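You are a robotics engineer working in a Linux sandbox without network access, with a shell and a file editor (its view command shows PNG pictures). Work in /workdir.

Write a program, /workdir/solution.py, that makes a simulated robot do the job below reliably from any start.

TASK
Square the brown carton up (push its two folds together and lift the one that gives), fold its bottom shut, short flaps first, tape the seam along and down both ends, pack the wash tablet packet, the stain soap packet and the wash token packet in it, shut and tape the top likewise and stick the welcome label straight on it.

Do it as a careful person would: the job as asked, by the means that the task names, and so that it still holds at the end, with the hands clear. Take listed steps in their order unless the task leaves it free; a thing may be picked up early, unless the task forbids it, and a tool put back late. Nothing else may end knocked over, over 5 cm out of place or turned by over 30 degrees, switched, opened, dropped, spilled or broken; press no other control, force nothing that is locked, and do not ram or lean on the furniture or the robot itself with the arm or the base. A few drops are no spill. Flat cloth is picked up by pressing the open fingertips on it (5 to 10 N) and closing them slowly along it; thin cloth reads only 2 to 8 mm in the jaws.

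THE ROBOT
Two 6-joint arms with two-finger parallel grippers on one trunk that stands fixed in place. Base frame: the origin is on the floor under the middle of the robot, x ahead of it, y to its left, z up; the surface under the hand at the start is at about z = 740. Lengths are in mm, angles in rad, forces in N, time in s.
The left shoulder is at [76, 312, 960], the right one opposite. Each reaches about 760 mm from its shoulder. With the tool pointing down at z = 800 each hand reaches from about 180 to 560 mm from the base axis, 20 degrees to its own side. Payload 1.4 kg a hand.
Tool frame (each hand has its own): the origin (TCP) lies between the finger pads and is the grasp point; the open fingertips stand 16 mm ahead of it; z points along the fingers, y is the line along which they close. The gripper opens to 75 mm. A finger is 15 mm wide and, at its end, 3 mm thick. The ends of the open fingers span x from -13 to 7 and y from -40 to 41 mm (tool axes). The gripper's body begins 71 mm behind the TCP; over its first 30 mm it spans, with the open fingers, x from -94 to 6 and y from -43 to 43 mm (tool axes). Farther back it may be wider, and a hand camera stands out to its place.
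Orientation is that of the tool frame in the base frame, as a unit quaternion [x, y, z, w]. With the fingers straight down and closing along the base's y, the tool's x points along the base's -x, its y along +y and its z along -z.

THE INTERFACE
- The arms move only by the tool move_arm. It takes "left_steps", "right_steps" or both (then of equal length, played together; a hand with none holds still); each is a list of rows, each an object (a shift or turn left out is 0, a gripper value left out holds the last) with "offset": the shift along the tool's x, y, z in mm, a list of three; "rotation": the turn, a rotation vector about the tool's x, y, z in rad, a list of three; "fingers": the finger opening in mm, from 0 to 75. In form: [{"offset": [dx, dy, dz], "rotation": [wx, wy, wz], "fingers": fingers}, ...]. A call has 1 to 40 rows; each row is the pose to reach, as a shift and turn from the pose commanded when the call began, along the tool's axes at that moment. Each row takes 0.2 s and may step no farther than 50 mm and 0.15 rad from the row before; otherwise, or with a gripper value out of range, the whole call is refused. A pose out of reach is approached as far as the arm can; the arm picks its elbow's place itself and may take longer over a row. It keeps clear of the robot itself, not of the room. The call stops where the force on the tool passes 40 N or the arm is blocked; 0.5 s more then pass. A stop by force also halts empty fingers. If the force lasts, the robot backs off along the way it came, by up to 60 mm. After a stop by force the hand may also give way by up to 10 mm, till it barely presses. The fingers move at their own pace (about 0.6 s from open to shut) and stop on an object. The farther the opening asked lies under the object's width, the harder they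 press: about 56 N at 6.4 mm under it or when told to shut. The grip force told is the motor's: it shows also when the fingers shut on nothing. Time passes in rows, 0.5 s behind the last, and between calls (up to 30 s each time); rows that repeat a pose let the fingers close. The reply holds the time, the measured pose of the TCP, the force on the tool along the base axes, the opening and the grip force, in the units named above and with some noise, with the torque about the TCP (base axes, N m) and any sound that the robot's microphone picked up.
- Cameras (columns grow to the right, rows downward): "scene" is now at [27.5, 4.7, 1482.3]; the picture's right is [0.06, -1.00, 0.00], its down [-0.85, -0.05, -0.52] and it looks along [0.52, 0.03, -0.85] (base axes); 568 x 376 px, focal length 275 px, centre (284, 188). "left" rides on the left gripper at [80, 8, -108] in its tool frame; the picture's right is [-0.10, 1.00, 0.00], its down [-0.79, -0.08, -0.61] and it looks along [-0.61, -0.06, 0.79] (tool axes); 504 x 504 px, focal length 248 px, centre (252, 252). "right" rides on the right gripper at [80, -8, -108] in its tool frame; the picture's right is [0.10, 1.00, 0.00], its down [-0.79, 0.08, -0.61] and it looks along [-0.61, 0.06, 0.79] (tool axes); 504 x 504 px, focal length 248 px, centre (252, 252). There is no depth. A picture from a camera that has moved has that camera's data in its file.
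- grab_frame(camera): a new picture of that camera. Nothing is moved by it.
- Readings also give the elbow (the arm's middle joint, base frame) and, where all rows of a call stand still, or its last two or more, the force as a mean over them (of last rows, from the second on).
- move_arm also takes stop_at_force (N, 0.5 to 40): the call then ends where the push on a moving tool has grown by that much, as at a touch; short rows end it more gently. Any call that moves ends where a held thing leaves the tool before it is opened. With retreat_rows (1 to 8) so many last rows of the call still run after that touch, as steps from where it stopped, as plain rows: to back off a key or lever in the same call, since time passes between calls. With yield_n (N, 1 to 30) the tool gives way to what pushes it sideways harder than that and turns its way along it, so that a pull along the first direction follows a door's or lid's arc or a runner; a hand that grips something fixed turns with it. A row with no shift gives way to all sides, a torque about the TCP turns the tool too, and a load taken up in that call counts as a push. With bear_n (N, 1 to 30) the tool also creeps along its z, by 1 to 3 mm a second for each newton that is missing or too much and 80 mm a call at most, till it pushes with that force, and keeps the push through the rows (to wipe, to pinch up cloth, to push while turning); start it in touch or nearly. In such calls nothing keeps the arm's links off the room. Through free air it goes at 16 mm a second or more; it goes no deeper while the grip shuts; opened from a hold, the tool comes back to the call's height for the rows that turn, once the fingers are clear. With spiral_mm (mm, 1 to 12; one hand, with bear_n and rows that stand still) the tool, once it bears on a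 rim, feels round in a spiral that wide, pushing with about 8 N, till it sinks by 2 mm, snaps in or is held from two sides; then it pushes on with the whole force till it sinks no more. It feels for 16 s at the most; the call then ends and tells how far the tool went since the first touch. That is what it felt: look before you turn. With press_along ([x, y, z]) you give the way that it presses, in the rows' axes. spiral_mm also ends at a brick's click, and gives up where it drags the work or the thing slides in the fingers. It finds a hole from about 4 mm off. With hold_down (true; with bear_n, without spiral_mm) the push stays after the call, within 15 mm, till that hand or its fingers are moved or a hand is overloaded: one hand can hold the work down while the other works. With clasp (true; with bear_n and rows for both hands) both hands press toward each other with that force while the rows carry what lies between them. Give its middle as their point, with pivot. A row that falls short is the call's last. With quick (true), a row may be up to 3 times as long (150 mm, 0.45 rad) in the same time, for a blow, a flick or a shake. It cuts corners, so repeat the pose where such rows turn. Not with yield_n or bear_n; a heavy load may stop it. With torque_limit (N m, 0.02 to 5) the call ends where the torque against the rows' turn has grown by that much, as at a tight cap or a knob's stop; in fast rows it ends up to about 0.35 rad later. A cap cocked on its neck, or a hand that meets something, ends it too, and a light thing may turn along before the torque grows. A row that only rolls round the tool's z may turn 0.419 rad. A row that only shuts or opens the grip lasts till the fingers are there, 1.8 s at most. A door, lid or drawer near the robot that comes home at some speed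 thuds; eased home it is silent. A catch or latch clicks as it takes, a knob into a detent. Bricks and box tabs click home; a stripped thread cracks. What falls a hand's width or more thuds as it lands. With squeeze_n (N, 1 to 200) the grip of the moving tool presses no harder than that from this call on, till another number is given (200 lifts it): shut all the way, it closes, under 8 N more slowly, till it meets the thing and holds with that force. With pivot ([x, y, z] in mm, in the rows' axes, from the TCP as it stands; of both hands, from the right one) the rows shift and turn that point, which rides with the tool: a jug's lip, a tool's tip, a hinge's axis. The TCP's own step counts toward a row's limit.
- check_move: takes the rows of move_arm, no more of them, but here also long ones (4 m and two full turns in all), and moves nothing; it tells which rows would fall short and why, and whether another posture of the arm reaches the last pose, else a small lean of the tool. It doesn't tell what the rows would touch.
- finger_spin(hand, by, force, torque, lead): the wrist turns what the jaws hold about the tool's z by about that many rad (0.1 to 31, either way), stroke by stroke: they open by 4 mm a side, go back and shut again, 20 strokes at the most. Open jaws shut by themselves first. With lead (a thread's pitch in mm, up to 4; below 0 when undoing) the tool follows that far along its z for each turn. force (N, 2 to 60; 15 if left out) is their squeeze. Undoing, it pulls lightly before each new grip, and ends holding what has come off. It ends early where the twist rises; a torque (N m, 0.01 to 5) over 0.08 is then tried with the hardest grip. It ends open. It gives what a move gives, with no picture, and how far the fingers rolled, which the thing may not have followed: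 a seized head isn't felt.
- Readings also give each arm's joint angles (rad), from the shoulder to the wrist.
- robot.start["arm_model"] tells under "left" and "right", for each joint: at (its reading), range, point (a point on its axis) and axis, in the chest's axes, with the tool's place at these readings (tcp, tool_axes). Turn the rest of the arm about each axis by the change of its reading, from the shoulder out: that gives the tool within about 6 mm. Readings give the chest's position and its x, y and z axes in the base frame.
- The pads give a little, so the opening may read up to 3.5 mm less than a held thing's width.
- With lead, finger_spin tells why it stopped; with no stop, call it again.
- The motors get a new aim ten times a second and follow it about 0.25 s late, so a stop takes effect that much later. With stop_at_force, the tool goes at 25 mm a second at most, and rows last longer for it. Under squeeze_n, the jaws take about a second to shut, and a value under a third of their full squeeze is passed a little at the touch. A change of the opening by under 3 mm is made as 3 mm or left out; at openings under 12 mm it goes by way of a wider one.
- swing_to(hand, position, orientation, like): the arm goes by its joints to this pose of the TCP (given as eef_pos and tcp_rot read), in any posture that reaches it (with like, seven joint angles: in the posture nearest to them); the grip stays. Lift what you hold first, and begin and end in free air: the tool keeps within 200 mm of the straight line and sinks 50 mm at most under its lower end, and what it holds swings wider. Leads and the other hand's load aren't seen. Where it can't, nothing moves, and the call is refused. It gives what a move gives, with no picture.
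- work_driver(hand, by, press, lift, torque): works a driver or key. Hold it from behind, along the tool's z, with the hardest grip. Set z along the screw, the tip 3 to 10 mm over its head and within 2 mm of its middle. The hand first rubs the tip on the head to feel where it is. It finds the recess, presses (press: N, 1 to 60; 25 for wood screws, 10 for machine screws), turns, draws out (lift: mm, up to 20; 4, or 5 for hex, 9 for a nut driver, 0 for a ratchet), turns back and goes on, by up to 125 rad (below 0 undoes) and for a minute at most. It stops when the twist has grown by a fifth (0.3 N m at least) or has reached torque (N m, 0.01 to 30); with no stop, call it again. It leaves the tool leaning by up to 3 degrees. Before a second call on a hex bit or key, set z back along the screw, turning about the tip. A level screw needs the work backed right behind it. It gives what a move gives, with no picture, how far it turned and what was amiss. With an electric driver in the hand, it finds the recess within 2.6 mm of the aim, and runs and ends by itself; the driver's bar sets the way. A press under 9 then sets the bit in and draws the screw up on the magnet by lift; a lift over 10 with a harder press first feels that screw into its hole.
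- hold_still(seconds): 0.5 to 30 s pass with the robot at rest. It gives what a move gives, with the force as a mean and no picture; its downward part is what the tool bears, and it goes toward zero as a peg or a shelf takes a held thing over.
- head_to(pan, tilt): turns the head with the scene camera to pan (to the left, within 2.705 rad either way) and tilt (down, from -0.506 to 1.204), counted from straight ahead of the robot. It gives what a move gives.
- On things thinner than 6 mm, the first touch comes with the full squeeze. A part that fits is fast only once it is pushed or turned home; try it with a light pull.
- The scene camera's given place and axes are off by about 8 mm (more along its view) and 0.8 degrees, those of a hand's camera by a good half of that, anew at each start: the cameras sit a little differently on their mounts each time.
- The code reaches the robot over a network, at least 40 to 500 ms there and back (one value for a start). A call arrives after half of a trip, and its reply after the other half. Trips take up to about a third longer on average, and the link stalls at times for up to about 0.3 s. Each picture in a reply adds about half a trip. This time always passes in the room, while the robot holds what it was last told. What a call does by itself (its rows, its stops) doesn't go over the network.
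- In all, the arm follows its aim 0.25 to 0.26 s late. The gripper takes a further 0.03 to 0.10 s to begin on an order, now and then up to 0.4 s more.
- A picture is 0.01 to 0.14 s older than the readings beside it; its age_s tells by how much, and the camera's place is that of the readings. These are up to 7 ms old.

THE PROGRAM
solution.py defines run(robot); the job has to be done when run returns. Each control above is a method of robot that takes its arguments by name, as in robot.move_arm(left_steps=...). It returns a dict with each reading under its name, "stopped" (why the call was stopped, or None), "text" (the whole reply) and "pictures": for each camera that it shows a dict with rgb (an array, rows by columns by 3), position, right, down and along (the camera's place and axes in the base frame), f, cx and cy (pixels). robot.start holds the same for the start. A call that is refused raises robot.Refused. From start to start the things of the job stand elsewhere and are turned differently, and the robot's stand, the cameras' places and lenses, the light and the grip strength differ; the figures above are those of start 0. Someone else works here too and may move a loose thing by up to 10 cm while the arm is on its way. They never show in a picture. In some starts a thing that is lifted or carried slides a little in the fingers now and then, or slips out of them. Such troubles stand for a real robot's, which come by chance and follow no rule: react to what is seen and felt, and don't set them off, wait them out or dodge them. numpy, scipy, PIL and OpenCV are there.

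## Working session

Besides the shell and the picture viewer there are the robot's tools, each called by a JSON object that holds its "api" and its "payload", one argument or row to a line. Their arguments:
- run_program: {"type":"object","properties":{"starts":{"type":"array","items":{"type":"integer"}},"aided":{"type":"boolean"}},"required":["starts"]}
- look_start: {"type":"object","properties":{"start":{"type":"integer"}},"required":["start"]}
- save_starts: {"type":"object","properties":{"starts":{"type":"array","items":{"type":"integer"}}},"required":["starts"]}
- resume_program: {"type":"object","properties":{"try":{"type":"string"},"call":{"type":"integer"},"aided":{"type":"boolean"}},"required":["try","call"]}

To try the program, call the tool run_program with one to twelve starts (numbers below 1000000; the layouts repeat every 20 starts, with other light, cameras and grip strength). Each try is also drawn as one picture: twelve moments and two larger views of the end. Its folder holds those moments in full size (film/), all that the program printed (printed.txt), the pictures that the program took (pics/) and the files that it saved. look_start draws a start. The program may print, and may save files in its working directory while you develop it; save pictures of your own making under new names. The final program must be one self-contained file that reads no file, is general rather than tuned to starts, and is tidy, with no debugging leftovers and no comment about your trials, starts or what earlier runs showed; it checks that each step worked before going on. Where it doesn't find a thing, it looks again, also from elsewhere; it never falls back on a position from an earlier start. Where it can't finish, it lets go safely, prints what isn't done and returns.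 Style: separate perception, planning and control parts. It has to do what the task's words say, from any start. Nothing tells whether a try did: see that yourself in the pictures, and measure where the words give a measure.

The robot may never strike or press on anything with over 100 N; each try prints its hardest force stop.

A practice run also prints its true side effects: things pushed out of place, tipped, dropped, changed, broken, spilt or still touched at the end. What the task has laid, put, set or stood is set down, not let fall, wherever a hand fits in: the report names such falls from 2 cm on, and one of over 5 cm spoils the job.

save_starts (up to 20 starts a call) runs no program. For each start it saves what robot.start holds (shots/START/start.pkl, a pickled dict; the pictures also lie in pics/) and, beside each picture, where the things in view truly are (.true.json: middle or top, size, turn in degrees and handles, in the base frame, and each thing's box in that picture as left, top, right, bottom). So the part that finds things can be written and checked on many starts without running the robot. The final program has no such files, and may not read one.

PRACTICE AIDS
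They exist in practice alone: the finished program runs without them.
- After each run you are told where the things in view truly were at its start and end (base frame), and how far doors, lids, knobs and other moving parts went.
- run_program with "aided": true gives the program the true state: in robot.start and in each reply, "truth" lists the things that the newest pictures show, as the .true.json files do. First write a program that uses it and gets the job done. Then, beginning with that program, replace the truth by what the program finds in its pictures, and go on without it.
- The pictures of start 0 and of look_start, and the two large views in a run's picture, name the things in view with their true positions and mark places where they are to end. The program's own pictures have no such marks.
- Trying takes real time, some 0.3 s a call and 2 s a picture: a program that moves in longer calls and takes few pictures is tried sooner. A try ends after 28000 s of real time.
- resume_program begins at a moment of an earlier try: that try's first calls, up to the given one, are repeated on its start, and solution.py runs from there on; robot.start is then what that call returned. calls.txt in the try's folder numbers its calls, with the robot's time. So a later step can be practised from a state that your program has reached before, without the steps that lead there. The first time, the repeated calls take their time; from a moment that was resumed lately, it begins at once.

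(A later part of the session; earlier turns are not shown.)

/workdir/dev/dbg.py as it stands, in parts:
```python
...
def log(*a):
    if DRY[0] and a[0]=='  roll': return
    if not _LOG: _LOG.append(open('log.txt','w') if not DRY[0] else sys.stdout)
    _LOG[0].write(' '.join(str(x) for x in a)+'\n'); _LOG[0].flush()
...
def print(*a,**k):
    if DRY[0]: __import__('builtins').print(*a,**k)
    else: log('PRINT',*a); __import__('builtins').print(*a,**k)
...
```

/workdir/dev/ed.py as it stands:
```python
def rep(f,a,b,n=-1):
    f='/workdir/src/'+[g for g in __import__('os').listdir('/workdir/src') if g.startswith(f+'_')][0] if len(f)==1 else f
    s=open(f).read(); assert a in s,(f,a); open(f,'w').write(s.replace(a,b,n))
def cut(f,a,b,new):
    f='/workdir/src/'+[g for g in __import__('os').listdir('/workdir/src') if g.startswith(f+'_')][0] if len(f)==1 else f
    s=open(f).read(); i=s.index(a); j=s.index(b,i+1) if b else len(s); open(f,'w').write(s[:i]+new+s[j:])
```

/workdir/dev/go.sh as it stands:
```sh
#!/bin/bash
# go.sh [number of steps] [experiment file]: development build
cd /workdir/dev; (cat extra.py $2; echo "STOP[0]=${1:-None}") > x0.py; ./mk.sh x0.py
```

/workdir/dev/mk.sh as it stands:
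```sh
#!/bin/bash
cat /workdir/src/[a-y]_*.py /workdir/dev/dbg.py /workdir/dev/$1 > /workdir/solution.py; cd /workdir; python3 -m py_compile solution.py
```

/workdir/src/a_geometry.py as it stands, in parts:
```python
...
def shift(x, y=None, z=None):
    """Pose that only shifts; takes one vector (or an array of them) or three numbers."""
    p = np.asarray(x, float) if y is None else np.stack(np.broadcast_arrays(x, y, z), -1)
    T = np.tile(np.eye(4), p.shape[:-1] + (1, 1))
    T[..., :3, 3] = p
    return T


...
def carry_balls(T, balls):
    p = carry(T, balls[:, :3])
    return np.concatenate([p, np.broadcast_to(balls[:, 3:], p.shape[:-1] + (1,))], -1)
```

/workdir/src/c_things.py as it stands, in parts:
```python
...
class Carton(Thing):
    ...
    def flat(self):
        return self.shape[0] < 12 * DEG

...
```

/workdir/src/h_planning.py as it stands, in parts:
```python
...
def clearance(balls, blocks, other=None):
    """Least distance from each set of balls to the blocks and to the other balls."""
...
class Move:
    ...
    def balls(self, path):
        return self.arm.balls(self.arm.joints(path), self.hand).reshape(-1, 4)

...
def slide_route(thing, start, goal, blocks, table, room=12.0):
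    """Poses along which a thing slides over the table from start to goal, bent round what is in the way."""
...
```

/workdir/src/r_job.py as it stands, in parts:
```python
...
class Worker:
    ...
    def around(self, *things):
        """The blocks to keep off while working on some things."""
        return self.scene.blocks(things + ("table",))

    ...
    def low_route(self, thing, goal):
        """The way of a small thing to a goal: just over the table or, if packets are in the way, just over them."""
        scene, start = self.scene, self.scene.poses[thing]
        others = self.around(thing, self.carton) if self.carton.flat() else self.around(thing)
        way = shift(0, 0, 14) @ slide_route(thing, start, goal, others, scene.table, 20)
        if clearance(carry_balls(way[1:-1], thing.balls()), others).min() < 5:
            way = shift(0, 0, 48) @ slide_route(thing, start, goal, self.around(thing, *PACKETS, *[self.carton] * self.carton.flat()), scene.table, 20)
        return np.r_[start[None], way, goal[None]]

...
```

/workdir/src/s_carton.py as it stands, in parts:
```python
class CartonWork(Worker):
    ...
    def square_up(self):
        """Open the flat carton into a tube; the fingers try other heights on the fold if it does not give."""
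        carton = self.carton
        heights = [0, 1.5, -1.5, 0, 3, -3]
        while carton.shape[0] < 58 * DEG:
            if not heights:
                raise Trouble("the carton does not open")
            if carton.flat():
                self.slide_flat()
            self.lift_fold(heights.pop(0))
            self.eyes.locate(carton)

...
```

```bash
cd /workdir/src; sed -n 1,110p i_moves.py
```

```text
# ======================================================================================================================
# Planning: the hands' paths in each step
#
# They are given in a frame of the work whose x points away from the robot and whose z points up.
# ======================================================================================================================

PACKING_DEPTH = 17.0
ACROSS = turn(EZ, np.pi / 2)        # that frame, from the frame of a carton whose seam runs from left to right
GROUND = Block(shift(0, 0, -50), (2000, 2000, 100))


def grid(*axes):
    """All combinations of some lists of numbers, as one column (ways x 1) for each list."""
    return [column.reshape(-1, 1) for column in np.meshgrid(*[np.asarray(a, float) for a in axes], indexing="ij")]


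def reaching(arm, x, y, z, lean=0.0, pitch=0.0, roll=0.0):
    """Tool poses with the fingertips at x, z and y toward the hand's own side.

    The hand leans out to that side and back toward the robot, and rolls about its fingers; angles are in degrees.
    """
    return (shift(x, arm.side * np.asarray(y), z) @ turn(EY, -np.asarray(pitch) * DEG) @ turn(EX, -arm.side * np.asarray(lean) * DEG)
            @ DOWN @ turn(EZ, arm.side * np.asarray(roll) * DEG) @ inv(TIP))


def hovering(paths, first=60.0, last=None):
    """Paths that begin, and may end, some way above."""
    ends = [shift(0, 0, last) @ paths[..., -1:, :, :]] if last else []
    return np.concatenate([shift(0, 0, first) @ paths[..., :1, :, :], paths] + ends, -3)


def packet_grips(packet, tilts, leans=(0,), alongs=(0,), depth=22.0):
    """Ways of holding a packet by its long sides, in its own frame, and their costs."""
    tilt, lean, along, flip = (column[:, 0] for column in grid(tilts, leans, alongs, [0, 180]))
    tips = shift(along, 0, packet.size[2] / 2 - depth) @ turn(EY, -tilt * DEG) @ turn(EX, lean * DEG)
    return turn(EZ, flip * DEG) @ tips @ DOWN @ inv(TIP), np.abs(tilt - tilts[0]) / 150 + np.abs(lean) / 40


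def gun_grip(slant, backward):
    """The tool in the gun's frame. Only a hand that holds the gun backward can lead it through the stroke."""
    return frame([-50, -16, -6], np.array([np.sin(slant * DEG), 0, -np.cos(slant * DEG)]), EX if backward else -EX)


def carrying_move(arm, thing, route):
    """Take a packet or the gun and carry it just above the table along a route."""
    if thing is GUN:
        slants = np.array([15, 0, 30, 45, -15])
        grips, cost = np.array([gun_grip(slant, False) for slant in slants]), np.abs(slants - 10) / 150
    else:
        grips, cost = packet_grips(thing, [0, -15, 15, -30, 30, -45, 45], [0, -10, 10])
    return Move(arm, hovering(route @ grips[:, None], 60, 60), cost, thing.opening, room=10)


def picking_move(arm, packet):
    """Take a packet from straight above, high up, so that the fingers will find room beside the others in the carton."""
    grips, cost = packet_grips(packet, [0], depth=PACKING_DEPTH)
    return Move(arm, hovering(grips[:, None], 70), cost, packet.opening, room=10)


def packing_move(arm, packet):
    """Lower a packet into the carton, whose seam runs from left to right.

    The hand fits only in the middle, and the short flaps will sweep the ends. So the first packet is pushed to the near
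    wall afterwards, the second goes beyond it with the hand leaning, and the small one goes on the second.
    """
    x, under, pitch = {TABLETS: (0, 0, 0), SOAP: (27, 0, 15), TOKENS: (22, SOAP.size[2], 9)}[packet]
    low = FLOOR + under + packet.size[2] - PACKING_DEPTH + packet.width / 2 * np.sin(pitch * DEG)
    early = grid([0, 10, 20])[0] * [1, 0.3, 0, 0]
    z = np.array([LONG_HINGE + FLAP + 32, LONG_HINGE + 10, low + 30, low])
    paths = reaching(arm, x * np.array([0.7, 0.7, 0.9, 1]), 0, z, early, pitch + early / 2, 90)
    return Move(arm, paths, early[:, 0] / 100, packet.width + 9).within(ACROSS)


def stowing_move(arm):
    """Push the first packet, with shut fingers, from the middle of the carton to its near wall."""
    x, z, pitch = np.array([[0, 50, 0], [48, 50, 15], [48, 17, 15], [-14, 17, 4], [0, 22, 4]]).T
    return Move(arm, reaching(arm, x, 0, FLOOR + z, 0, pitch, 90)[None]).within(ACROSS)


def dragging_move(arm, packet, route):
    """Press on a packet that is too far to grip and draw it along a route."""
    ahead = unit(place(route[-1]) - place(route[0]))
    hands, tilts = orientations(-EZ, 70 * DEG)
    spots = shift(place(route) + 0.2 * packet.size[1] * ahead + packet.size[2] / 2 * EZ)
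    return Move(arm, hovering(spots @ hands[:, None] @ inv(TIP), 40, 40), tilts / 2, room=8)


def flat_sliding_moves(arms, route):
    """Both hands press on the flat carton, far apart, and slide it along a route; one pair of moves for each pair of spots."""
    pairs, middle = [], inv(route[len(route) // 2])
    for spot, back in itertools.product([(150, 0), (140, 85), (140, -85), (0, 100), (70, 100), (-70, 100)], (0, 50, -50)):
        spots = np.array([spot + (0,), np.negative(spot + (0,))]) - back * middle[:3, 0] + [0, 0, 10]
        spots = spots[np.argsort(-spots @ middle[:3, 1])]
        if (np.abs(spots[:, :2]) < [165, 108]).all() and (spots[0] - spots[1]) @ middle[:3, 1] > 150:
            pitch, lean = grid([-5, 10, 25, 40], [0, 15, 30])
            pairs.append([Move(arm, hovering(shift(carry(route, spot)) @ reaching(arm, 0, 0, 0, lean, pitch), 50, 50),
                               (np.abs(pitch - 5) + lean)[:, 0] / 200 + (170 - np.linalg.norm(spots[0] - spots[1]) / 2) / 100)
                          for arm, spot in zip(arms, spots)])
    return pairs


def squaring_angles(corner):
    """The angles (rad) between the walls through which the carton is taken; it springs back from the last to about square."""
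    angles = np.array([15, 30, 45, 60, 75, 90, 103, 115, 126]) * DEG
    return np.r_[corner, angles[angles > corner + 7 * DEG]]


def squaring_moves(arms, corner=2 * DEG):
    """The hands touch the table beside the carton; then the left one bars one fold, and the right one takes the other round."""
    a, half = np.r_[corner, squaring_angles(corner)], (LONG + SHORT * np.cos(corner)) / 2
```

```bash
cd /workdir/src; sed -n 110,262p i_moves.py
```

```text
    a, half = np.r_[corner, squaring_angles(corner)], (LONG + SHORT * np.cos(corner)) / 2
    pitch, x = grid([0, 10, 20], [0, -20])
    lean, cost = np.interp(np.r_[0, a], [45 * DEG, 105 * DEG], [40, 55]), (pitch / 100 - x / 200)[:, 0]
    apart = np.r_[16, 16, 2 + 0 * a[1:]]
    barring = half + apart, 0 * lean
    rising = LONG - half + apart + np.r_[SHORT, SHORT * np.cos(a) + 3 * np.sin(a)], np.r_[0, (SHORT + 2) * np.sin(a) - 2]
    return [Move(arm, hovering(reaching(arm, x, y, z, lean, pitch)), cost).within(ACROSS) for arm, (y, z) in zip(arms, (barring, rising))]


def clasp_moves(arms, carton, start, goal, spin):
    """Hold the carton between both hands, by the walls that face left and right, and take it from start to goal.

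    On the way it spins about the line between the hands, its near side going up; they hold it on the side that is to
    end on top, so that its weight helps. Also returns its balls on the way.
    """
    quarter = turn(EZ, -np.round(yaw_of(start if spin else blend(start, goal, 0.5)) / (np.pi / 2)) * np.pi / 2)
    half = (LONG if abs(quarter[0, 1]) > 0.5 else SHORT) / 2 + BOARD
    off_centre = carry(turn(EY, -spin), 26 * EZ) * (spin != 0)
    u = np.r_[0, np.linspace(0, 1, 3 + int(abs(spin) / 0.4)), 1]
    balls = carry_balls(turn(EY, spin * u) @ shift(-place(carton.middle()) - off_centre) @ inv(quarter), carton.balls())
    lift = -balls[..., 2].min(1)
    lift[1:-1] = np.minimum(lift[1:-1] + 55, lift.max() + 24) if spin else lift[1:-1] + 6
    axes = blend(start, goal, u) @ quarter @ shift(off_centre[0] * (1 - u), 0, lift)
    order = np.r_[0, 0, np.arange(len(u)), -1, -1]
    rolled = spin * (np.interp(u, [0, 0.35, 1], [0, 0.4, 0.72]) if carton.stance == "lying" else u)      # the light tube swings ahead
    apart, above = np.r_[36, 26, 0 * u, 26, 36], np.r_[45, np.zeros(len(u) + 2), 45]
    moves = []
    for arm in arms:
        tilts = [11, 5, 17] if spin else [50, 35, 65]
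        first, tilt, toward = grid(np.arange(-180, 180, 15) if spin else [-30, 0, 30], tilts, [-30, 0, 30, 60, 90] if spin else [0, 15, 30])
        slant = turn(EY, -toward * DEG) @ turn(EX, arm.side * tilt * DEG) @ turn(EY, toward * DEG)
        hands = slant @ turn(EY, first * DEG + rolled[order]) @ turn(EX, -arm.side * np.pi / 2) @ DOWN @ inv(TIP)
        paths = axes[order] @ shift(0, arm.side * (half + apart), above) @ hands
        moves.append(Move(arm, paths, np.abs(tilt[:, 0] - tilts[0]) / 60, room=10))
    return moves, np.concatenate([carry_balls(T, b) for T, b in zip(axes, balls)])


def truing_moves(arms, route, corners):
    """Each hand holds an upright short flap by its edge; along a route they turn the end walls through some angles."""
    tilt, = grid(np.arange(-40, 41, 10))
    grips = turn(EZ, np.pi / 2 - corners) @ turn(EY, tilt * DEG) @ DOWN
    edges = [route @ ACROSS @ shift(0, arm.side * (LONG + BOARD) / 2, ON_FLAPS + SHORT_HINGE + FLAP - 10) for arm in arms]
    return [Move(arm, hovering(edge @ grips, 55, 55), 0.5 * (1 - np.cos(tilt[:, 0] * DEG)), 40) for arm, edge in zip(arms, edges)]


def short_flap_moves(arms):
    """One open finger of each hand pushes a short flap in and down; then the jaws can press it against its wall."""
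    inset, z = np.array([[-55, 75], [-50, 56], [-22, 54], [0, 46], [13, 26], [18, 0], [18, -28]]).T
    pitch, = grid([0, 6])
    return [Move(arm, reaching(arm, -42 + pitch / 2, LONG / 2 - inset, SHORT_HINGE + z, 0, pitch), pitch[:, 0] / 20, 60).within(ACROSS)
            for arm in arms]


def flap_carrying_move(arm, carton, route):
    """Hold an upright long flap by its edge and take the carton along a route."""
    side, x, tilt, roll = (column[:, 0] for column in grid([-1, 1], [0, -30, 30], np.arange(-50, 51, 10), [0, 180]))
    grips = shift(x, side * (SHORT + BOARD) / 2, LONG_HINGE + FLAP - 10) @ turn(EY, tilt * DEG) @ DOWN @ turn(EZ, roll * DEG)
    paths = hovering(route @ carton.middle() @ grips[:, None], 55, 55)
    return Move(arm, paths, 0.5 * (1 - np.cos(tilt * DEG)) + np.abs(x) / 300, 40)


def long_flap_moves(arm):
    """With the seam pointing away from the robot: one hand bends its long flap deep in, the other backs the far wall."""
    y, z, lean = np.array([[60, 55, 5], [40, 52, 5], [-8, 52, 5], [-27, 48, 8], [-42, 37, 14], [-51, 20, 18], [-53, 0, 20]]).T
    half = (SHORT + BOARD) / 2
    pitch, more = grid([5, 15, 25], [0, 8])
    push = Move(arm, reaching(arm, 0, half + y, LONG_HINGE + z, lean + more, pitch, 90), (np.abs(pitch - 15) + more)[:, 0] / 100)
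    pitch, lean = grid([0, 10, 20, 30], [50, 40])
    back = reaching(arm.other, 0, half + 3 + np.array([28, 0]), LONG_HINGE - 12, lean, pitch)
    return [push, Move(arm.other, back, (np.abs(pitch - 10) + 50 - lean)[:, 0] / 100)]


# The lane of the tape has its origin on the middle of the seam and its x along the stroke, toward the robot.
LANE = shift(0, 0, LONG_HINGE + 2) @ turn(EZ, np.pi)
END = LONG / 2 + BOARD + ROLLER_RADIUS      # the roller's middle when it lies on an end wall
START_DEPTH, CUT_DEPTH = 33.0, 42.0         # how far down the ends the roller goes; the tape reaches a little farther
STROKE = np.array([[-END - 25, 22, 92], [-END, -START_DEPTH, 95], [-END, 0, 90], [-110, 12, 80], [-50, 12, 62], [50, 12, 46], [112, 12, 40],
                   [END + 9, -16, 38], [END, -CUT_DEPTH, 38], [END, -CUT_DEPTH, 54], [END + 30, 0, 54]])    # along, up, slope of the handle


def wielding_move(arm):
    """Take the gun in the grip for taping."""
    return Move(arm, hovering(gun_grip(0, True)[None, None], 70), 0.0, GUN.opening, room=10)


def gun_in_lane(along, up, slope):
    """The gun with its roller at a place of the lane and its handle rising ahead at a slope (degrees)."""
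    upright = frame(np.zeros(3), EY, -EX)
    return shift(along, 0, up) @ turn(EY, -np.asarray(slope) * DEG) @ upright @ shift(-ROLLER)


def on_top(along):
    """The gun's place in the lane when its roller is so far along the top."""
    return along, ROLLER_RADIUS, np.interp(along, *STROKE[3:7, [0, 2]].T)


def taping_moves(arms):
    """The right hand's stroke, and the left hand's holds meanwhile: astride the seam, beside it and behind the gun."""
    top, (left, right), grip = LANE[2, 3], arms, gun_grip(0, True)
    stroke = Move(right, LANE @ gun_in_lane(*STROKE.T)[None] @ grip, 0.0, 22, carry_balls(inv(grip), GUN.hull()))
    pitch, = grid([18, 12, 25])
    astride = Move(left, reaching(left, -50, 0, top + np.array([75, 0]), 0, pitch), np.abs(pitch[:, 0] - 18) / 100, 60)
    pitch, lean = grid([0, 15, 30], [40, 50])
    beside = Move(left, reaching(left, 0, 60, top + np.array([40, 0]), lean, pitch), (np.abs(pitch - 15) + lean - 40)[:, 0] / 200)
    x, pitch, lean, roll = grid([0, 30], [0, 15, 30], [0, 15, 30], [-90, -45, 0, 45, 90])
    behind = Move(left, reaching(left, x, 8, top + np.array([40, 0]), lean, pitch, roll), (pitch + lean + np.abs(roll) / 5)[:, 0] / 150)
    return [stroke, astride, beside, behind]


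BITE, DROOP = 16.0, 14.0        # how much of the label goes between the fingers, and by how many degrees the rest hangs down
ROLLS = (90, -90)


def label_pinch(y, z, slope, roll):
    """The tool in the label's frame: it points along the label, down at a slope (degrees), with one finger over the other."""
    return shift(0, y, z) @ ACROSS @ turn(EY, (slope - 90) * DEG) @ DOWN @ turn(EZ, roll * DEG) @ inv(TIP)


def peeling_move(arm, roll):
    """Pinch the end of the label that hangs over its feeder, and draw the label off."""
    slope, = grid(np.arange(15, 56, 5))
    pinch = label_pinch(BITE - LABEL.size[1] / 2, -0.3 * BITE * np.tan(slope * DEG), slope, roll)
    paths = np.concatenate([pinch @ shift(0, 0, -45), pinch, shift(0, [-5, -20], [50, 140]) @ pinch], 1)
    return Move(arm, paths, (slope[:, 0] - 15) / 80, 34, room=8)


# Where the label may go, in the carton's own frame: along the seam, on one half of the top.
LABEL_SPOTS = np.array([turn(EZ, end) @ shift(0, side * 33, LONG_HINGE + 2) @ inv(ACROSS) for end in (0, np.pi) for side in (1, -1)])


def laying_move(arm, roll):
    """Set the label's free end down and swing the hand round that end until all of it lies; then draw the finger from under it."""
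    slope, = grid([33, 40, 48])
    free, angle = LABEL.size[1] - BITE, ((slope + DROOP) * np.array([1, 1, 0.75, 0.5, 0.25, 0, 0, 0])) * DEG
    y, z = LABEL.size[1] / 2 - free * np.cos(angle) - [0, 0, 0, 1, 2, 3, 30, 45], free * np.sin(angle) + [30, 2, 2, 3, 4, 5, 16, 60]
    return Move(arm, label_pinch(y, z, slope, roll), (slope[:, 0] - 33) / 60, 12, room=2)


def dabbing_move(arm, spots):
    """Press shut fingers on some spots of the label."""
    hands, tilts = orientations(-EZ, 40 * DEG, rolls=12)
    return Move(arm, hovering(shift(np.array(spots, float)) @ hands[:, None] @ inv(TIP), 45, 45), tilts / 2, room=10)


def crosswise_moves(arms, stance):
    """All that is done while the seam runs from left to right."""
    return short_flap_moves(arms) + [packing_move(arms[0], packet) for packet in PACKETS if stance == "on bottom"]


def closing_moves(arms):
    return taping_moves(arms) + long_flap_moves(arms[0]) + long_flap_moves(arms[1])
```

```bash
cd /workdir/runs/090_start13; awk '/CK slide_flat 224/,/CK 3-sq/' log.txt | grep -v " l \[" | cut -c1-120 | head -48; cd ../090_start14;  awk '/CK slide_flat 103/,/CK 3-sq/' log.txt | grep -v " l \[" | cut -c1-120 | head -34
```

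```text
CK slide_flat 224
STEP lift_fold 
   #226 t388 r [ 382 -268  802] lag [-2 -1  2] F [-4  2  1] w 0.0 m0.45
SEE #229 carton 1.72 [350 -69 -81] [2 0 0 0 0] err [2.8 0.2 0.5] z746 W2 
   #230 t393 r [ 385 -269  742] lag [ 2 -2  2] F [ 2 -1  0] w 0.0 m0.57
   #231 t394 r [ 384 -270  735] lag [0 2 4] F [ 0 -2  5] w 0.0 m0.57
   #232 t396 r [ 383 -268  737] lag [ 0 -1 -3] F [1 0 0] w 0.0 m0.56
   #233 t398 r [ 378 -250  740] lag [-1 -3 -2] F [ 1 -1 -1] w 0.0 m0.60
      box [347 -66 -81] z746 tilt0 up90 W2 
   #234 t399 r [ 377 -249  743] lag [ 2 -8 -5] F [-1 -2  0] w 0.0 m0.59
      box [347 -65 -81] z747 tilt0 up90 W2 
   #235 t400 r [ 377 -248  743] lag [  6 -18  -8] F [-1 -5 -1] w 0.0 m0.59
      box [347 -65 -81] z746 tilt0 up90 W2 
   #236 t401 r [ 377 -247  743] lag [ 10 -28 -12] F [ 0 -8  0] w 0.0 m0.59
   #237 t402 r [ 379 -246  743] lag [ 16 -37 -20] F [ -1 -10   0] w 0.0 m0.59
   #238 t404 r [ 380 -245  751] lag [ 19 -40 -22] F [  5 -12  -2] w 0.0 m0.60
      box [348 -64 -80] z750 tilt0 up90 W5 
   #239 t405 r [ 378 -244  761] lag [ 19 -42 -25] F [  4 -11  -1] w 0.0 m0.60
      box [347 -64 -81] z755 tilt0 up90 W9 
   #240 t406 r [ 379 -242  774] lag [ 19 -42 -21] F [  2 -12   1] w 0.0 m0.60
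      box [347 -62 -80] z762 tilt0 up90 W14 
   #241 t407 r [ 376 -232  806] lag [ 10 -28 -14] F [ 0 -6  0] w 0.0 m0.54
      box [346 -57 -81] z778 tilt0 up90 W26 
   #242 t409 r [ 373 -212  838] lag [  4 -17 -10] F [ 2 -4  0] w 0.0 m0.51
      box [344 -47 -81] z794 tilt0 up90 W41 
   #243 t411 r [ 369 -181  866] lag [  4 -11  -5] F [ 1 -2  0] w 0.0 m0.48
      box [342 -31 -80] z808 tilt0 up90 W58 
   #244 t413 r [ 362 -142  884] lag [ 3 -6  0] F [ 2 -3  2] w 0.0 m0.53
      box [338 -12 -81] z817 tilt0 up90 W75 
   #245 t414 r [ 354 -103  890] lag [ 1 -2  4] F [ 1 -2  2] w 0.0 m0.62
      box [335   8 -81] z820 tilt1 up90 W91 
   #246 t416 r [350 -71 887] lag [ 2 -2  6] F [-3 -2  2] w 0.0 m0.59
      box [333  23 -81] z819 tilt1 up90 W103 
   #247 t418 r [341 -50 872] lag [ -2 -10   2] F [-1 -5  2] w 0.0 m0.60
      box [325  22 -84] z816 tilt4 up90 W124 LT=5
   #248 t419 r [340 -35 860] lag [  0 -20   4] F [ -2 -12   6] w 0.0 m0.62
      box [327  26 -85] z814 tilt6 up90 W135 LT=4
   #249 t421 r [344 -44 871] lag [-4 -2 -6] F [-2 -1 -1] w 0.0 m0.59
      box [328  26 -85] z817 tilt5 up90 W127 LT=2
   #250 t422 r [352 -71 885] lag [-2  1 -2] F [-1  1  0] w 0.0 m0.57
      box [331  17 -84] z815 tilt0 up90 W108 
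   #251 t424 r [ 357 -104  890] lag [-2  2  0] F [1 1 0] w 0.0 m0.61
      box [332   1 -84] z818 tilt0 up90 W96 
   #252 t425 r [ 364 -143  888] lag [-1  2  3] F [-1  0  0] w 0.0 m0.53
      box [334 -19 -84] z818 tilt0 up90 W80 
   #253 t427 r [ 370 -177  914] lag [0 1 2] F [-4  1 -1] w 0.0 m0.32
      box [334 -21 -84] z817 tilt0 up90 W79 
   #254 t430 r [ 297 -304 1011] lag [1 0 0] F [ 1  2 -1] w 0.0 m0.20
CK slide_flat 103
STEP lift_fold 
   #105 t188 r [ 321 -272  801] lag [0 0 1] F [-1  2  0] w 0.0 m0.70
SEE #108 carton 1.84 [321 -72 -89] [2 0 0 0 0] err [-4.9  1.8  0.8] z746 W2 
   #109 t192 r [ 323 -272  740] lag [-1  1  0] F [0 1 0] w 0.0 m0.76
      box [326 -74 -90] z746 tilt0 up90 W2 
   #110 t193 r [ 325 -276  736] lag [0 2 4] F [2 0 1] w 0.0 m0.76
   #111 t195 r [ 324 -273  738] lag [ 0  0 -1] F [ 0 -1  0] w 0.0 m0.76
   #112 t197 r [ 324 -256  739] lag [ 1 -2 -1] F [ 1 -1  0] w 0.0 m0.78
      box [325 -71 -90] z746 tilt0 up90 W2 
   #113 t198 r [ 323 -256  742] lag [ 3 -7 -4] F [0 0 2] w 0.0 m0.77
   #114 t199 r [ 322 -255  743] lag [  5 -15  -7] F [ 0 -6 -1] w 0.0 m0.78
   #115 t200 r [ 322 -254  743] lag [  8 -23 -11] F [-1 -9  2] w 0.0 m0.78
      box [325 -71 -90] z747 tilt0 up90 W2 
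   #116 t201 r [ 325 -253  743] lag [ 13 -32 -18] F [-3 -9  0] w 0.0 m0.78
      box [327 -71 -89] z747 tilt0 up90 W2 
   #117 t202 r [ 324 -252  749] lag [ 14 -34 -22] F [ -2 -11   0] w 0.0 m0.78
      box [326 -70 -89] z749 tilt0 up90 W4 
   #118 t203 r [ 323 -251  759] lag [ 14 -36 -26] F [ -1 -10   0] w 0.0 m0.78
      box [326 -70 -90] z754 tilt0 up90 W8 
   #119 t204 r [ 323 -250  772] lag [ 13 -36 -23] F [  2 -11   0] w 0.0 m0.78
      box [325 -69 -90] z761 tilt0 up90 W13 
   #120 t206 r [ 322 -238  807] lag [  5 -22 -13] F [ 0 -5  1] w 0.0 m0.76
      box [325 -63 -90] z778 tilt0 up90 W27 
   #121 t207 r [ 323 -218  838] lag [  2 -14  -8] F [ 2 -4  0] w 0.0 m0.71
      box [326 -52 -90] z794 tilt0 up90 W41 
   #122 t209 r [ 324 -187  865] lag [ 2 -9 -4] F [-1 -3  2] w 0.0 m0.70
      box [326 -37 -89] z808 tilt0 up90 W58 
   #123 t211 r [ 323 -148  884] lag [ 3 -3  2] F [ 2 -3  2] w 0.0 m0.71
      box [325 -17 -89] z817 tilt1 up90 W75 
   #124 t212 r [ 323 -109  890] lag [ 3 -1  6] F [ 1 -2  2] w 0.0 m0.65
      box [325   2 -89] z820 tilt1 up90 W90 
   #125 t214 r [320 -76 887] lag [2 0 8] F [ 2 -2  1] w 0.0 m0.62
      box [325  18 -89] z819 tilt1 up90 W103 
```

```bash
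cd /workdir/dev; cat > sq_stats.py <<'E'
import re,glob,sys
for d in sorted(glob.glob('/workdir/runs/%s'%sys.argv[1])):
    try: t=open(d+'/log.txt').read()
    except: continue
    for blk in t.split('STEP lift_fold')[1:]:
        blk=blk.split('STEP')[0]
        rows={'l':[], 'r':[]}; W=[];box=None
        for l in blk.split('\n'):
            m=re.match(r'\s+#(\d+) t\d+ ([lr]) \[(.*?)\] lag \[(.*?)\] F \[(.*?)\]',l)
            if m: rows[m[2]].append([int(m[1]),list(map(int,m[3].split())),list(map(int,m[5].split())),box])
            m=re.match(r'\s+box \[(.*?)\] z(\d+) tilt(\d+) up\d+ W(\d+)',l)
            if m:
                box=(list(map(int,m[1].split())),int(m[2]),int(m[3]),int(m[4])); W.append(box[3])
                if rows['r']: rows['r'][-1][3]=box
        r=[x for x in rows['r'] if x[1][2]<790 and x[0] in [y[0] for y in rows['l']]]; L={x[0]:x for x in rows['l']}
        if len(r)<9 or not r[0][3] or r[0][3][3]>10: continue
        print(d[-11:],'OK ' if max(W)>40 else 'no ','rz',[x[1][2]-740 for x in r[1:9]],'lz',[L[x[0]][1][2]-740 for x in r[1:8:2]],'bz',[x[3][1]-746 for x in r[3:8]],'ry-by',r[7][1][1]-r[7][3][0][1],'ly-by',L[r[7][0]][1][1]-r[7][3][0][1],'box',r[7][3][0])
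E
python3 sq_stats.py '0[6-9]*'
```

```text
090_start10 no  rz [-4, -2, -1, 1, 1, 0, 2, 11] lz [-1, -1, -1, 0] bz [0, 2, 1, 1, 2] ry-by -181 ly-by 185 box [392, -104, -90]
090_start10 no  rz [-4, 0, -3, -3, 0, 1, 3, 12] lz [-1, -1, -1, 0] bz [0, 1, 2, 2, 3] ry-by -180 ly-by 186 box [393, -104, -91]
090_start13 no  rz [-5, -2, -3, -1, 0, 0, 2, 11] lz [0, 0, 0, 1] bz [0, 1, 2, 1, 3] ry-by -182 ly-by 183 box [348, -78, -84]
090_start13 no  rz [-5, -3, -2, 0, 0, 0, 2, 11] lz [0, 0, 0, 1] bz [0, 1, 1, 1, 2] ry-by -182 ly-by 182 box [348, -75, -83]
090_start13 no  rz [-5, -3, -4, -1, -1, -1, 2, 10] lz [0, 0, 1, 1] bz [0, 2, 1, 1, 3] ry-by -181 ly-by 182 box [347, -68, -82]
090_start14 OK  rz [-4, -2, -1, 2, 3, 3, 3, 9] lz [0, 0, 0, 1] bz [0, 0, 0, 1, 1] ry-by -182 ly-by 186 box [327, -71, -89]
```

```bash
cd /workdir/dev; python3 - <<'E'
s=open('sq_stats.py').read()
s=s.replace("    for blk in t.split('STEP lift_fold')[1:]:","    for blk in t.split('STEP lift_fold')[1:]:").replace("box=None","box=([0,0,0],746,0,2)")
open('sq_stats.py','w').write(s)
E
python3 sq_stats.py '0[4-9]*' | cut -c1-150
```

```text
090_start10 no  rz [-4, -2, -1, 1, 1, 0, 2, 11] lz [-1, -1, -1, 0] bz [0, 2, 1, 1, 2] ry-by -181 ly-by 185 box [392, -104, -90]
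090_start10 no  rz [-4, -2, -1, 0, 1, 1, 4, 13] lz [-1, -1, -1, 0] bz [0, 1, 1, 1, 3] ry-by -182 ly-by 185 box [394, -101, -90]
090_start10 no  rz [-4, -2, -3, -2, -2, -3, 0, 8] lz [-1, -2, -1, 0] bz [0, 1, 0, 0, 2] ry-by -180 ly-by 185 box [394, -99, -90]
090_start10 no  rz [-4, -2, -3, -2, -1, -2, 2, 11] lz [-1, -1, -1, 0] bz [0, 1, 1, 1, 3] ry-by -181 ly-by 185 box [396, -96, -90]
090_start10 no  rz [-4, 0, -1, 2, 1, 1, 6, 14] lz [-1, -1, -1, 0] bz [0, 2, 1, 1, 4] ry-by -182 ly-by 185 box [398, -92, -90]
090_start10 no  rz [-4, -4, -3, -2, -3, -3, -3, 1] lz [-1, -1, -1, 0] bz [0, 0, 1, 1, 1] ry-by -180 ly-by 186 box [395, -90, -91]
090_start10 no  rz [-4, -3, -3, -2, -2, 0, 2, 13] lz [-1, -1, -1, 0] bz [0, 1, 1, 2, 3] ry-by -180 ly-by 186 box [395, -86, -90]
090_start10 no  rz [-4, -2, -2, -1, 0, 0, 5, 11] lz [-1, -1, -1, 0] bz [0, 1, 1, 1, 3] ry-by -181 ly-by 186 box [399, -82, -90]
090_start10 no  rz [-4, -2, -4, -2, -2, -3, -1, 8] lz [-1, -1, -1, 0] bz [0, 1, 1, 0, 1] ry-by -180 ly-by 185 box [398, -75, -90]
090_start10 no  rz [-4, -2, -4, -1, -1, -1, 2, 11] lz [-1, -1, 0, 0] bz [0, 1, 1, 1, 2] ry-by -180 ly-by 186 box [399, -69, -89]
090_start10 no  rz [-4, -1, -1, 1, 1, 1, 6, 13] lz [-1, -1, -1, 0] bz [0, 2, 1, 1, 4] ry-by -181 ly-by 185 box [400, -62, -89]
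090_start10 no  rz [-4, 0, -3, -3, 0, 1, 3, 12] lz [-1, -1, -1, 0] bz [0, 1, 2, 2, 3] ry-by -180 ly-by 186 box [393, -104, -91]
090_start10 no  rz [-4, -2, -4, -1, -2, -2, 2, 11] lz [-1, -1, -1, 0] bz [0, 1, 1, 1, 3] ry-by -180 ly-by 186 box [395, -98, -91]
090_start10 no  rz [-4, -1, -3, 0, 0, 0, 5, 10] lz [-1, -1, -1, 0] bz [0, 2, 2, 2, 4] ry-by -180 ly-by 185 box [397, -94, -91]
090_start10 no  rz [-4, -3, -4, -2, -2, -3, -1, 8] lz [-1, -1, -1, 0] bz [0, 0, 0, 1, 1] ry-by -181 ly-by 185 box [397, -91, -91]
090_start10 no  rz [-4, -2, -3, -1, 0, -2, 2, 11] lz [-1, -1, 0, 0] bz [0, 2, 2, 1, 3] ry-by -180 ly-by 186 box [397, -88, -90]
090_start10 OK  rz [-4, -1, 0, 1, 3, 2, 4, 15] lz [-1, -1, 0, 0] bz [0, 0, 1, 1, 1] ry-by -181 ly-by 185 box [398, -85, -90]
090_start13 no  rz [-5, -2, -3, -1, 0, 0, 2, 11] lz [0, 0, 0, 1] bz [0, 1, 2, 1, 3] ry-by -182 ly-by 183 box [348, -78, -84]
090_start13 no  rz [-5, -3, -2, 0, 0, 0, 2, 11] lz [0, 0, 0, 1] bz [0, 1, 1, 1, 2] ry-by -182 ly-by 182 box [348, -75, -83]
090_start13 no  rz [-5, -3, -4, -3, -2, -4, -2, 10] lz [0, 0, 0, 1] bz [0, 1, 1, 1, 1] ry-by -181 ly-by 182 box [347, -72, -83]
090_start13 no  rz [-5, -3, -4, -1, -1, -1, 2, 10] lz [0, 0, 1, 1] bz [0, 2, 1, 1, 3] ry-by -181 ly-by 182 box [347, -68, -82]
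090_start13 OK  rz [-5, -3, 0, 3, 3, 3, 3, 11] lz [0, 0, 0, 1] bz [0, 1, 0, 0, 0] ry-by -181 ly-by 182 box [347, -65, -81]
090_start14 OK  rz [-4, -2, -1, 2, 3, 3, 3, 9] lz [0, 0, 0, 1] bz [0, 0, 0, 1, 1] ry-by -182 ly-by 186 box [327, -71, -89]
```

```bash
cd /workdir/dev; python3 - <<'E'
from ed import *
rep('s',"heights = [0, 1.5, -1.5, 0, 3, -3]","heights = [12, 10, 8.5, 7, 5.5, 4]")
rep('r',"""            way = shift(0, 0, 48) @ slide_route(thing, start, goal, self.around(thing, *PACKETS, *[self.carton] * self.carton.flat()), scene.table, 20)""",
"""            way = shift(0, 0, 48) @ slide_route(thing, start, goal, self.around(*low, *PACKETS), scene.table, 20)""")
rep('r',"""        others = self.around(thing, self.carton) if self.carton.flat() else self.around(thing)
        way = shift(0, 0, 14) @ slide_route(thing, start, goal, others, scene.table, 20)
        if clearance(carry_balls(way[1:-1], thing.balls()), others).min() < 5:""","""        low = (thing, self.carton) if self.carton.flat() else (thing,)
        way = shift(0, 0, 14) @ slide_route(thing, start, goal, self.around(*low), scene.table, 20)
        if clearance(carry_balls(way[1:-1], thing.balls()), self.around(*low)).min() < 5:""")
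E
./go.sh 3
```

```text
(no output)
```

{"api": "resume_program", "payload": {
  "try": "090_start13",
  "call": 104,
  "aided": true
}}

```text
start 13: the program ran to its end; ended at 414 s after 141 calls; force stops 0; side effects: none; picture: runs/091_start13/film.png
truly, at the start (base frame, mm): wash tablet packet middle [501.0, 210.0, 758.0], turned 169.0 degrees; brown carton inside top [412.0, 18.0, 818.0], turned -124.0 degrees; stain soap packet middle [384.0, 290.0, 755.0], turned 44.0 degrees; wash token packet middle [620.0, 72.0, 755.0], turned -12.0 degrees; welcome label middle [617.0, -336.0, 815.0], turned -84.0 degrees; brown carton back bottom flap middle [291.0, -82.0, 751.0], turned to 0.0 degrees (shut 90.0, open 0.0); brown carton back wall middle [365.0, -131.0, 751.0], turned to 178.0 degrees (shut 90.0, open 0.0); brown carton back top flap middle [438.0, -181.0, 751.0], turned to 0.0 degrees (shut 90.0, open 0.0); brown carton front bottom flap middle [375.0, 42.0, 742.0], turned to 0.0 degrees (shut 90.0, open 0.0); brown carton left bottom flap middle [398.0, 69.0, 748.0], turned to 0.0 degrees (shut 90.0, open 0.0); brown carton left wall middle [469.0, 21.0, 748.0], turned to 2.0 degrees (shut 90.0, open 0.0); brown carton front top flap middle [522.0, -58.0, 742.0], turned to 0.0 degrees (shut 90.0, open 0.0); brown carton left top flap middle [539.0, -26.0, 748.0], turned to 0.0 degrees (shut 90.0, open 0.0)
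truly, at the end (base frame, mm): brown carton middle [333.0, -66.0, 742.0], turned -87.0 degrees; wash tablet packet middle [516.0, 216.0, 758.0], turned -101.0 degrees; stain soap packet middle [356.0, 356.0, 755.0], turned 45.0 degrees; wash token packet middle [475.0, 398.0, 755.0], turned -15.0 degrees; welcome label middle [617.0, -336.0, 815.0], turned -84.0 degrees; brown carton right bottom flap middle [255.0, -203.0, 815.0], turned to -0.0 degrees (shut 90.0, open 0.0); brown carton back bottom flap middle [247.0, -113.0, 889.0], turned to 0.1 degrees (shut 90.0, open 0.0); brown carton right wall middle [340.0, -199.0, 815.0], turned to 73.2 degrees (shut 90.0, open 0.0); brown carton back wall middle [335.0, -109.0, 889.0], turned to 106.8 degrees (shut 90.0, open 0.0); brown carton right top flap middle [425.0, -195.0, 815.0], turned to -0.1 degrees (shut 90.0, open 0.0); brown carton back top flap middle [424.0, -105.0, 890.0], turned to -1.3 degrees (shut 90.0, open 0.0); brown carton left wall middle [329.0, 25.0, 816.0], turned to 73.2 degrees (shut 90.0, open 0.0); brown carton left bottom flap middle [244.0, 20.0, 816.0], turned to 0.2 degrees (shut 90.0, open 0.0); brown carton left top flap middle [414.0, 28.0, 816.0], turned to 1.3 degrees (shut 90.0, open 0.0); brown carton front bottom flap middle [245.0, -70.0, 742.0], turned to 0.4 degrees (shut 90.0, open 0.0); red tape gun middle [463.0, -538.0, 769.0], turned -9.0 degrees
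truly, parts that move: brown carton back bottom flap turns from 90 (shut) to 0 (open) degrees: 0 at the start, 0 to 0.1 on the way, 0.1 at the end; brown carton back wall turns from 90 (shut) to 0 (open) degrees: 178 at the start, 45 to 178 on the way, 106.8 at the end; brown carton back top flap turns from 90 (shut) to 0 (open) degrees: 0 at the start, -1.3 to 0.5 on the way, -1.3 at the end; brown carton front bottom flap turns from 90 (shut) to 0 (open) degrees: 0 at the start, 0 to 0.4 on the way, 0.4 at the end; brown carton left bottom flap turns from 90 (shut) to 0 (open) degrees: 0 at the start, 0 to 0.4 on the way, 0.2 at the end; brown carton left wall turns from 90 (shut) to 0 (open) degrees: 2 at the start, 2 to 135 on the way, 73.2 at the end; brown carton front top flap turns from 90 (shut) to 0 (open) degrees: 0 at the start, 0 to 0 on the way, 0 at the end; brown carton left top flap turns from 90 (shut) to 0 (open) degrees: 0 at the start, 0 to 4.4 on the way, 1.3 at the end
```

```bash
cd /workdir/dev; python3 sq_stats.py '091*' | cut -c1-150; cd ../runs/091*; grep -v " l \[" log.txt | cut -c1-120 | head -36
```

```text
091_start13 no  rz [-5, 7, 12, 18, 20, 18, 24, 34] lz [0, 0, 1, 6] bz [0, 0, 0, 0, 0] ry-by -130 ly-by 182 box [350, -94, -84]
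091_start13 no  rz [-5, 4, 8, 14, 15, 14, 21, 30] lz [0, 0, 0, 8] bz [0, 0, 0, 0, 0] ry-by -130 ly-by 181 box [351, -105, -84]
091_start13 no  rz [-5, 3, 6, 12, 14, 11, 19, 30] lz [0, 0, 0, 7] bz [0, 0, 0, 0, 0] ry-by -128 ly-by 181 box [353, -117, -84]
091_start13 no  rz [-5, 1, 5, 11, 12, 10, 18, 31] lz [0, 0, 0, 8] bz [0, 0, 0, 0, 0] ry-by -128 ly-by 180 box [354, -128, -83]
091_start13 OK  rz [-5, 0, 1, 5, 5, 4, 6, 14] lz [0, -1, 0, 1] bz [0, 2, 1, 1, 2] ry-by -181 ly-by 182 box [353, -121, -82]
time 203.2 [(0, 203.2, np.float64(0.5)), (425, 247.4, np.float64(594.6)), (458, 292.6, np.float64(597.0))]
RESUMED /workdir/runs/090_start13/ck_slide_flat_104.pkl
==== STEP square the carton up #104
STEP slide_flat
CK slide_flat 106
STEP lift_fold 
      box [349 -83 -84] z747 tilt0 up90 W2 
   #108 t209 r [ 371 -283  800] lag [0 0 0] F [-2  1  0] w 0.0 m0.50
SEE #111 carton 1.70 [353 -82 -84] [2 0 0 0 0] err [4.2 1.3 0.8] z746 W2 
   #112 t214 r [ 375 -283  741] lag [ 0 -1  1] F [-2  0 -1] w 0.0 m0.59
      box [349 -83 -84] z746 tilt0 up90 W2 
   #113 t215 r [ 378 -286  735] lag [2 1 5] F [ 1 -1  2] w 0.0 m0.59
   #114 t217 r [ 375 -283  747] lag [-1 -1 -4] F [-1  1  0] w 0.0 m0.59
   #115 t219 r [ 372 -263  752] lag [-2 -2 -2] F [0 0 0] w 0.0 m0.62
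   #116 t220 r [ 369 -256  758] lag [ 0 -1 -1] F [0 1 0] w 0.0 m0.62
   #117 t222 r [ 367 -246  760] lag [ 0 -2  0] F [-2  0  0] w 0.0 m0.62
      box [349 -84 -84] z746 tilt0 up90 W2 
   #118 t223 r [ 363 -235  758] lag [-1 -2 -2] F [ 1  0 -2] w 0.0 m0.63
      box [349 -89 -84] z746 tilt0 up90 W2 
   #119 t224 r [ 361 -224  764] lag [-1 -2 -1] F [-1 -1  0] w 0.0 m0.64
      box [350 -94 -84] z746 tilt0 up90 W2 
   #120 t225 r [ 353 -217  774] lag [ 1 -1  0] F [ 2 -1 -1] w 0.0 m0.65
   #121 t227 r [ 346 -210  785] lag [ 1  0 -2] F [ 1 -1 -2] w 0.0 m0.63
   #122 t228 r [ 342 -203  795] lag [ 0 -1 -1] F [0 0 0] w 0.0 m0.62
   #123 t230 r [ 344 -203  817] lag [-2  0 -3] F [1 0 0] w 0.0 m0.59
   #124 t232 r [ 355 -227  758] lag [0 1 2] F [-4  1  1] w 0.0 m0.66
   #125 t234 r [ 367 -247  748] lag [-1  1  1] F [ 2  0 -1] w 0.0 m0.66
   #126 t236 r [ 370 -280  772] lag [ 0  2 -1] F [0 0 0] w 0.0 m0.59
   #127 t238 r [ 298 -301 1014] lag [2 2 2] F [ 1 -2  3] w 0.0 m0.20
SEE #131 carton 1.91 [356 -94 -84] [2 0 0 0 0] err [ 5.8 -0.1  0.2] z746 W2 
STEP slide_flat
CK slide_flat 132
STEP lift_fold 
   #134 t249 r [ 374 -294  802] lag [-2  0  2] F [-4  1  1] w 0.0 m0.44
SEE #137 carton 1.72 [353 -94 -84] [1 0 0 0 0] err [3.1 0.5 0.6] z746 W2 
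   #138 t254 r [ 375 -293  743] lag [0 1 3] F [-2  0  2] w 0.0 m0.58
```

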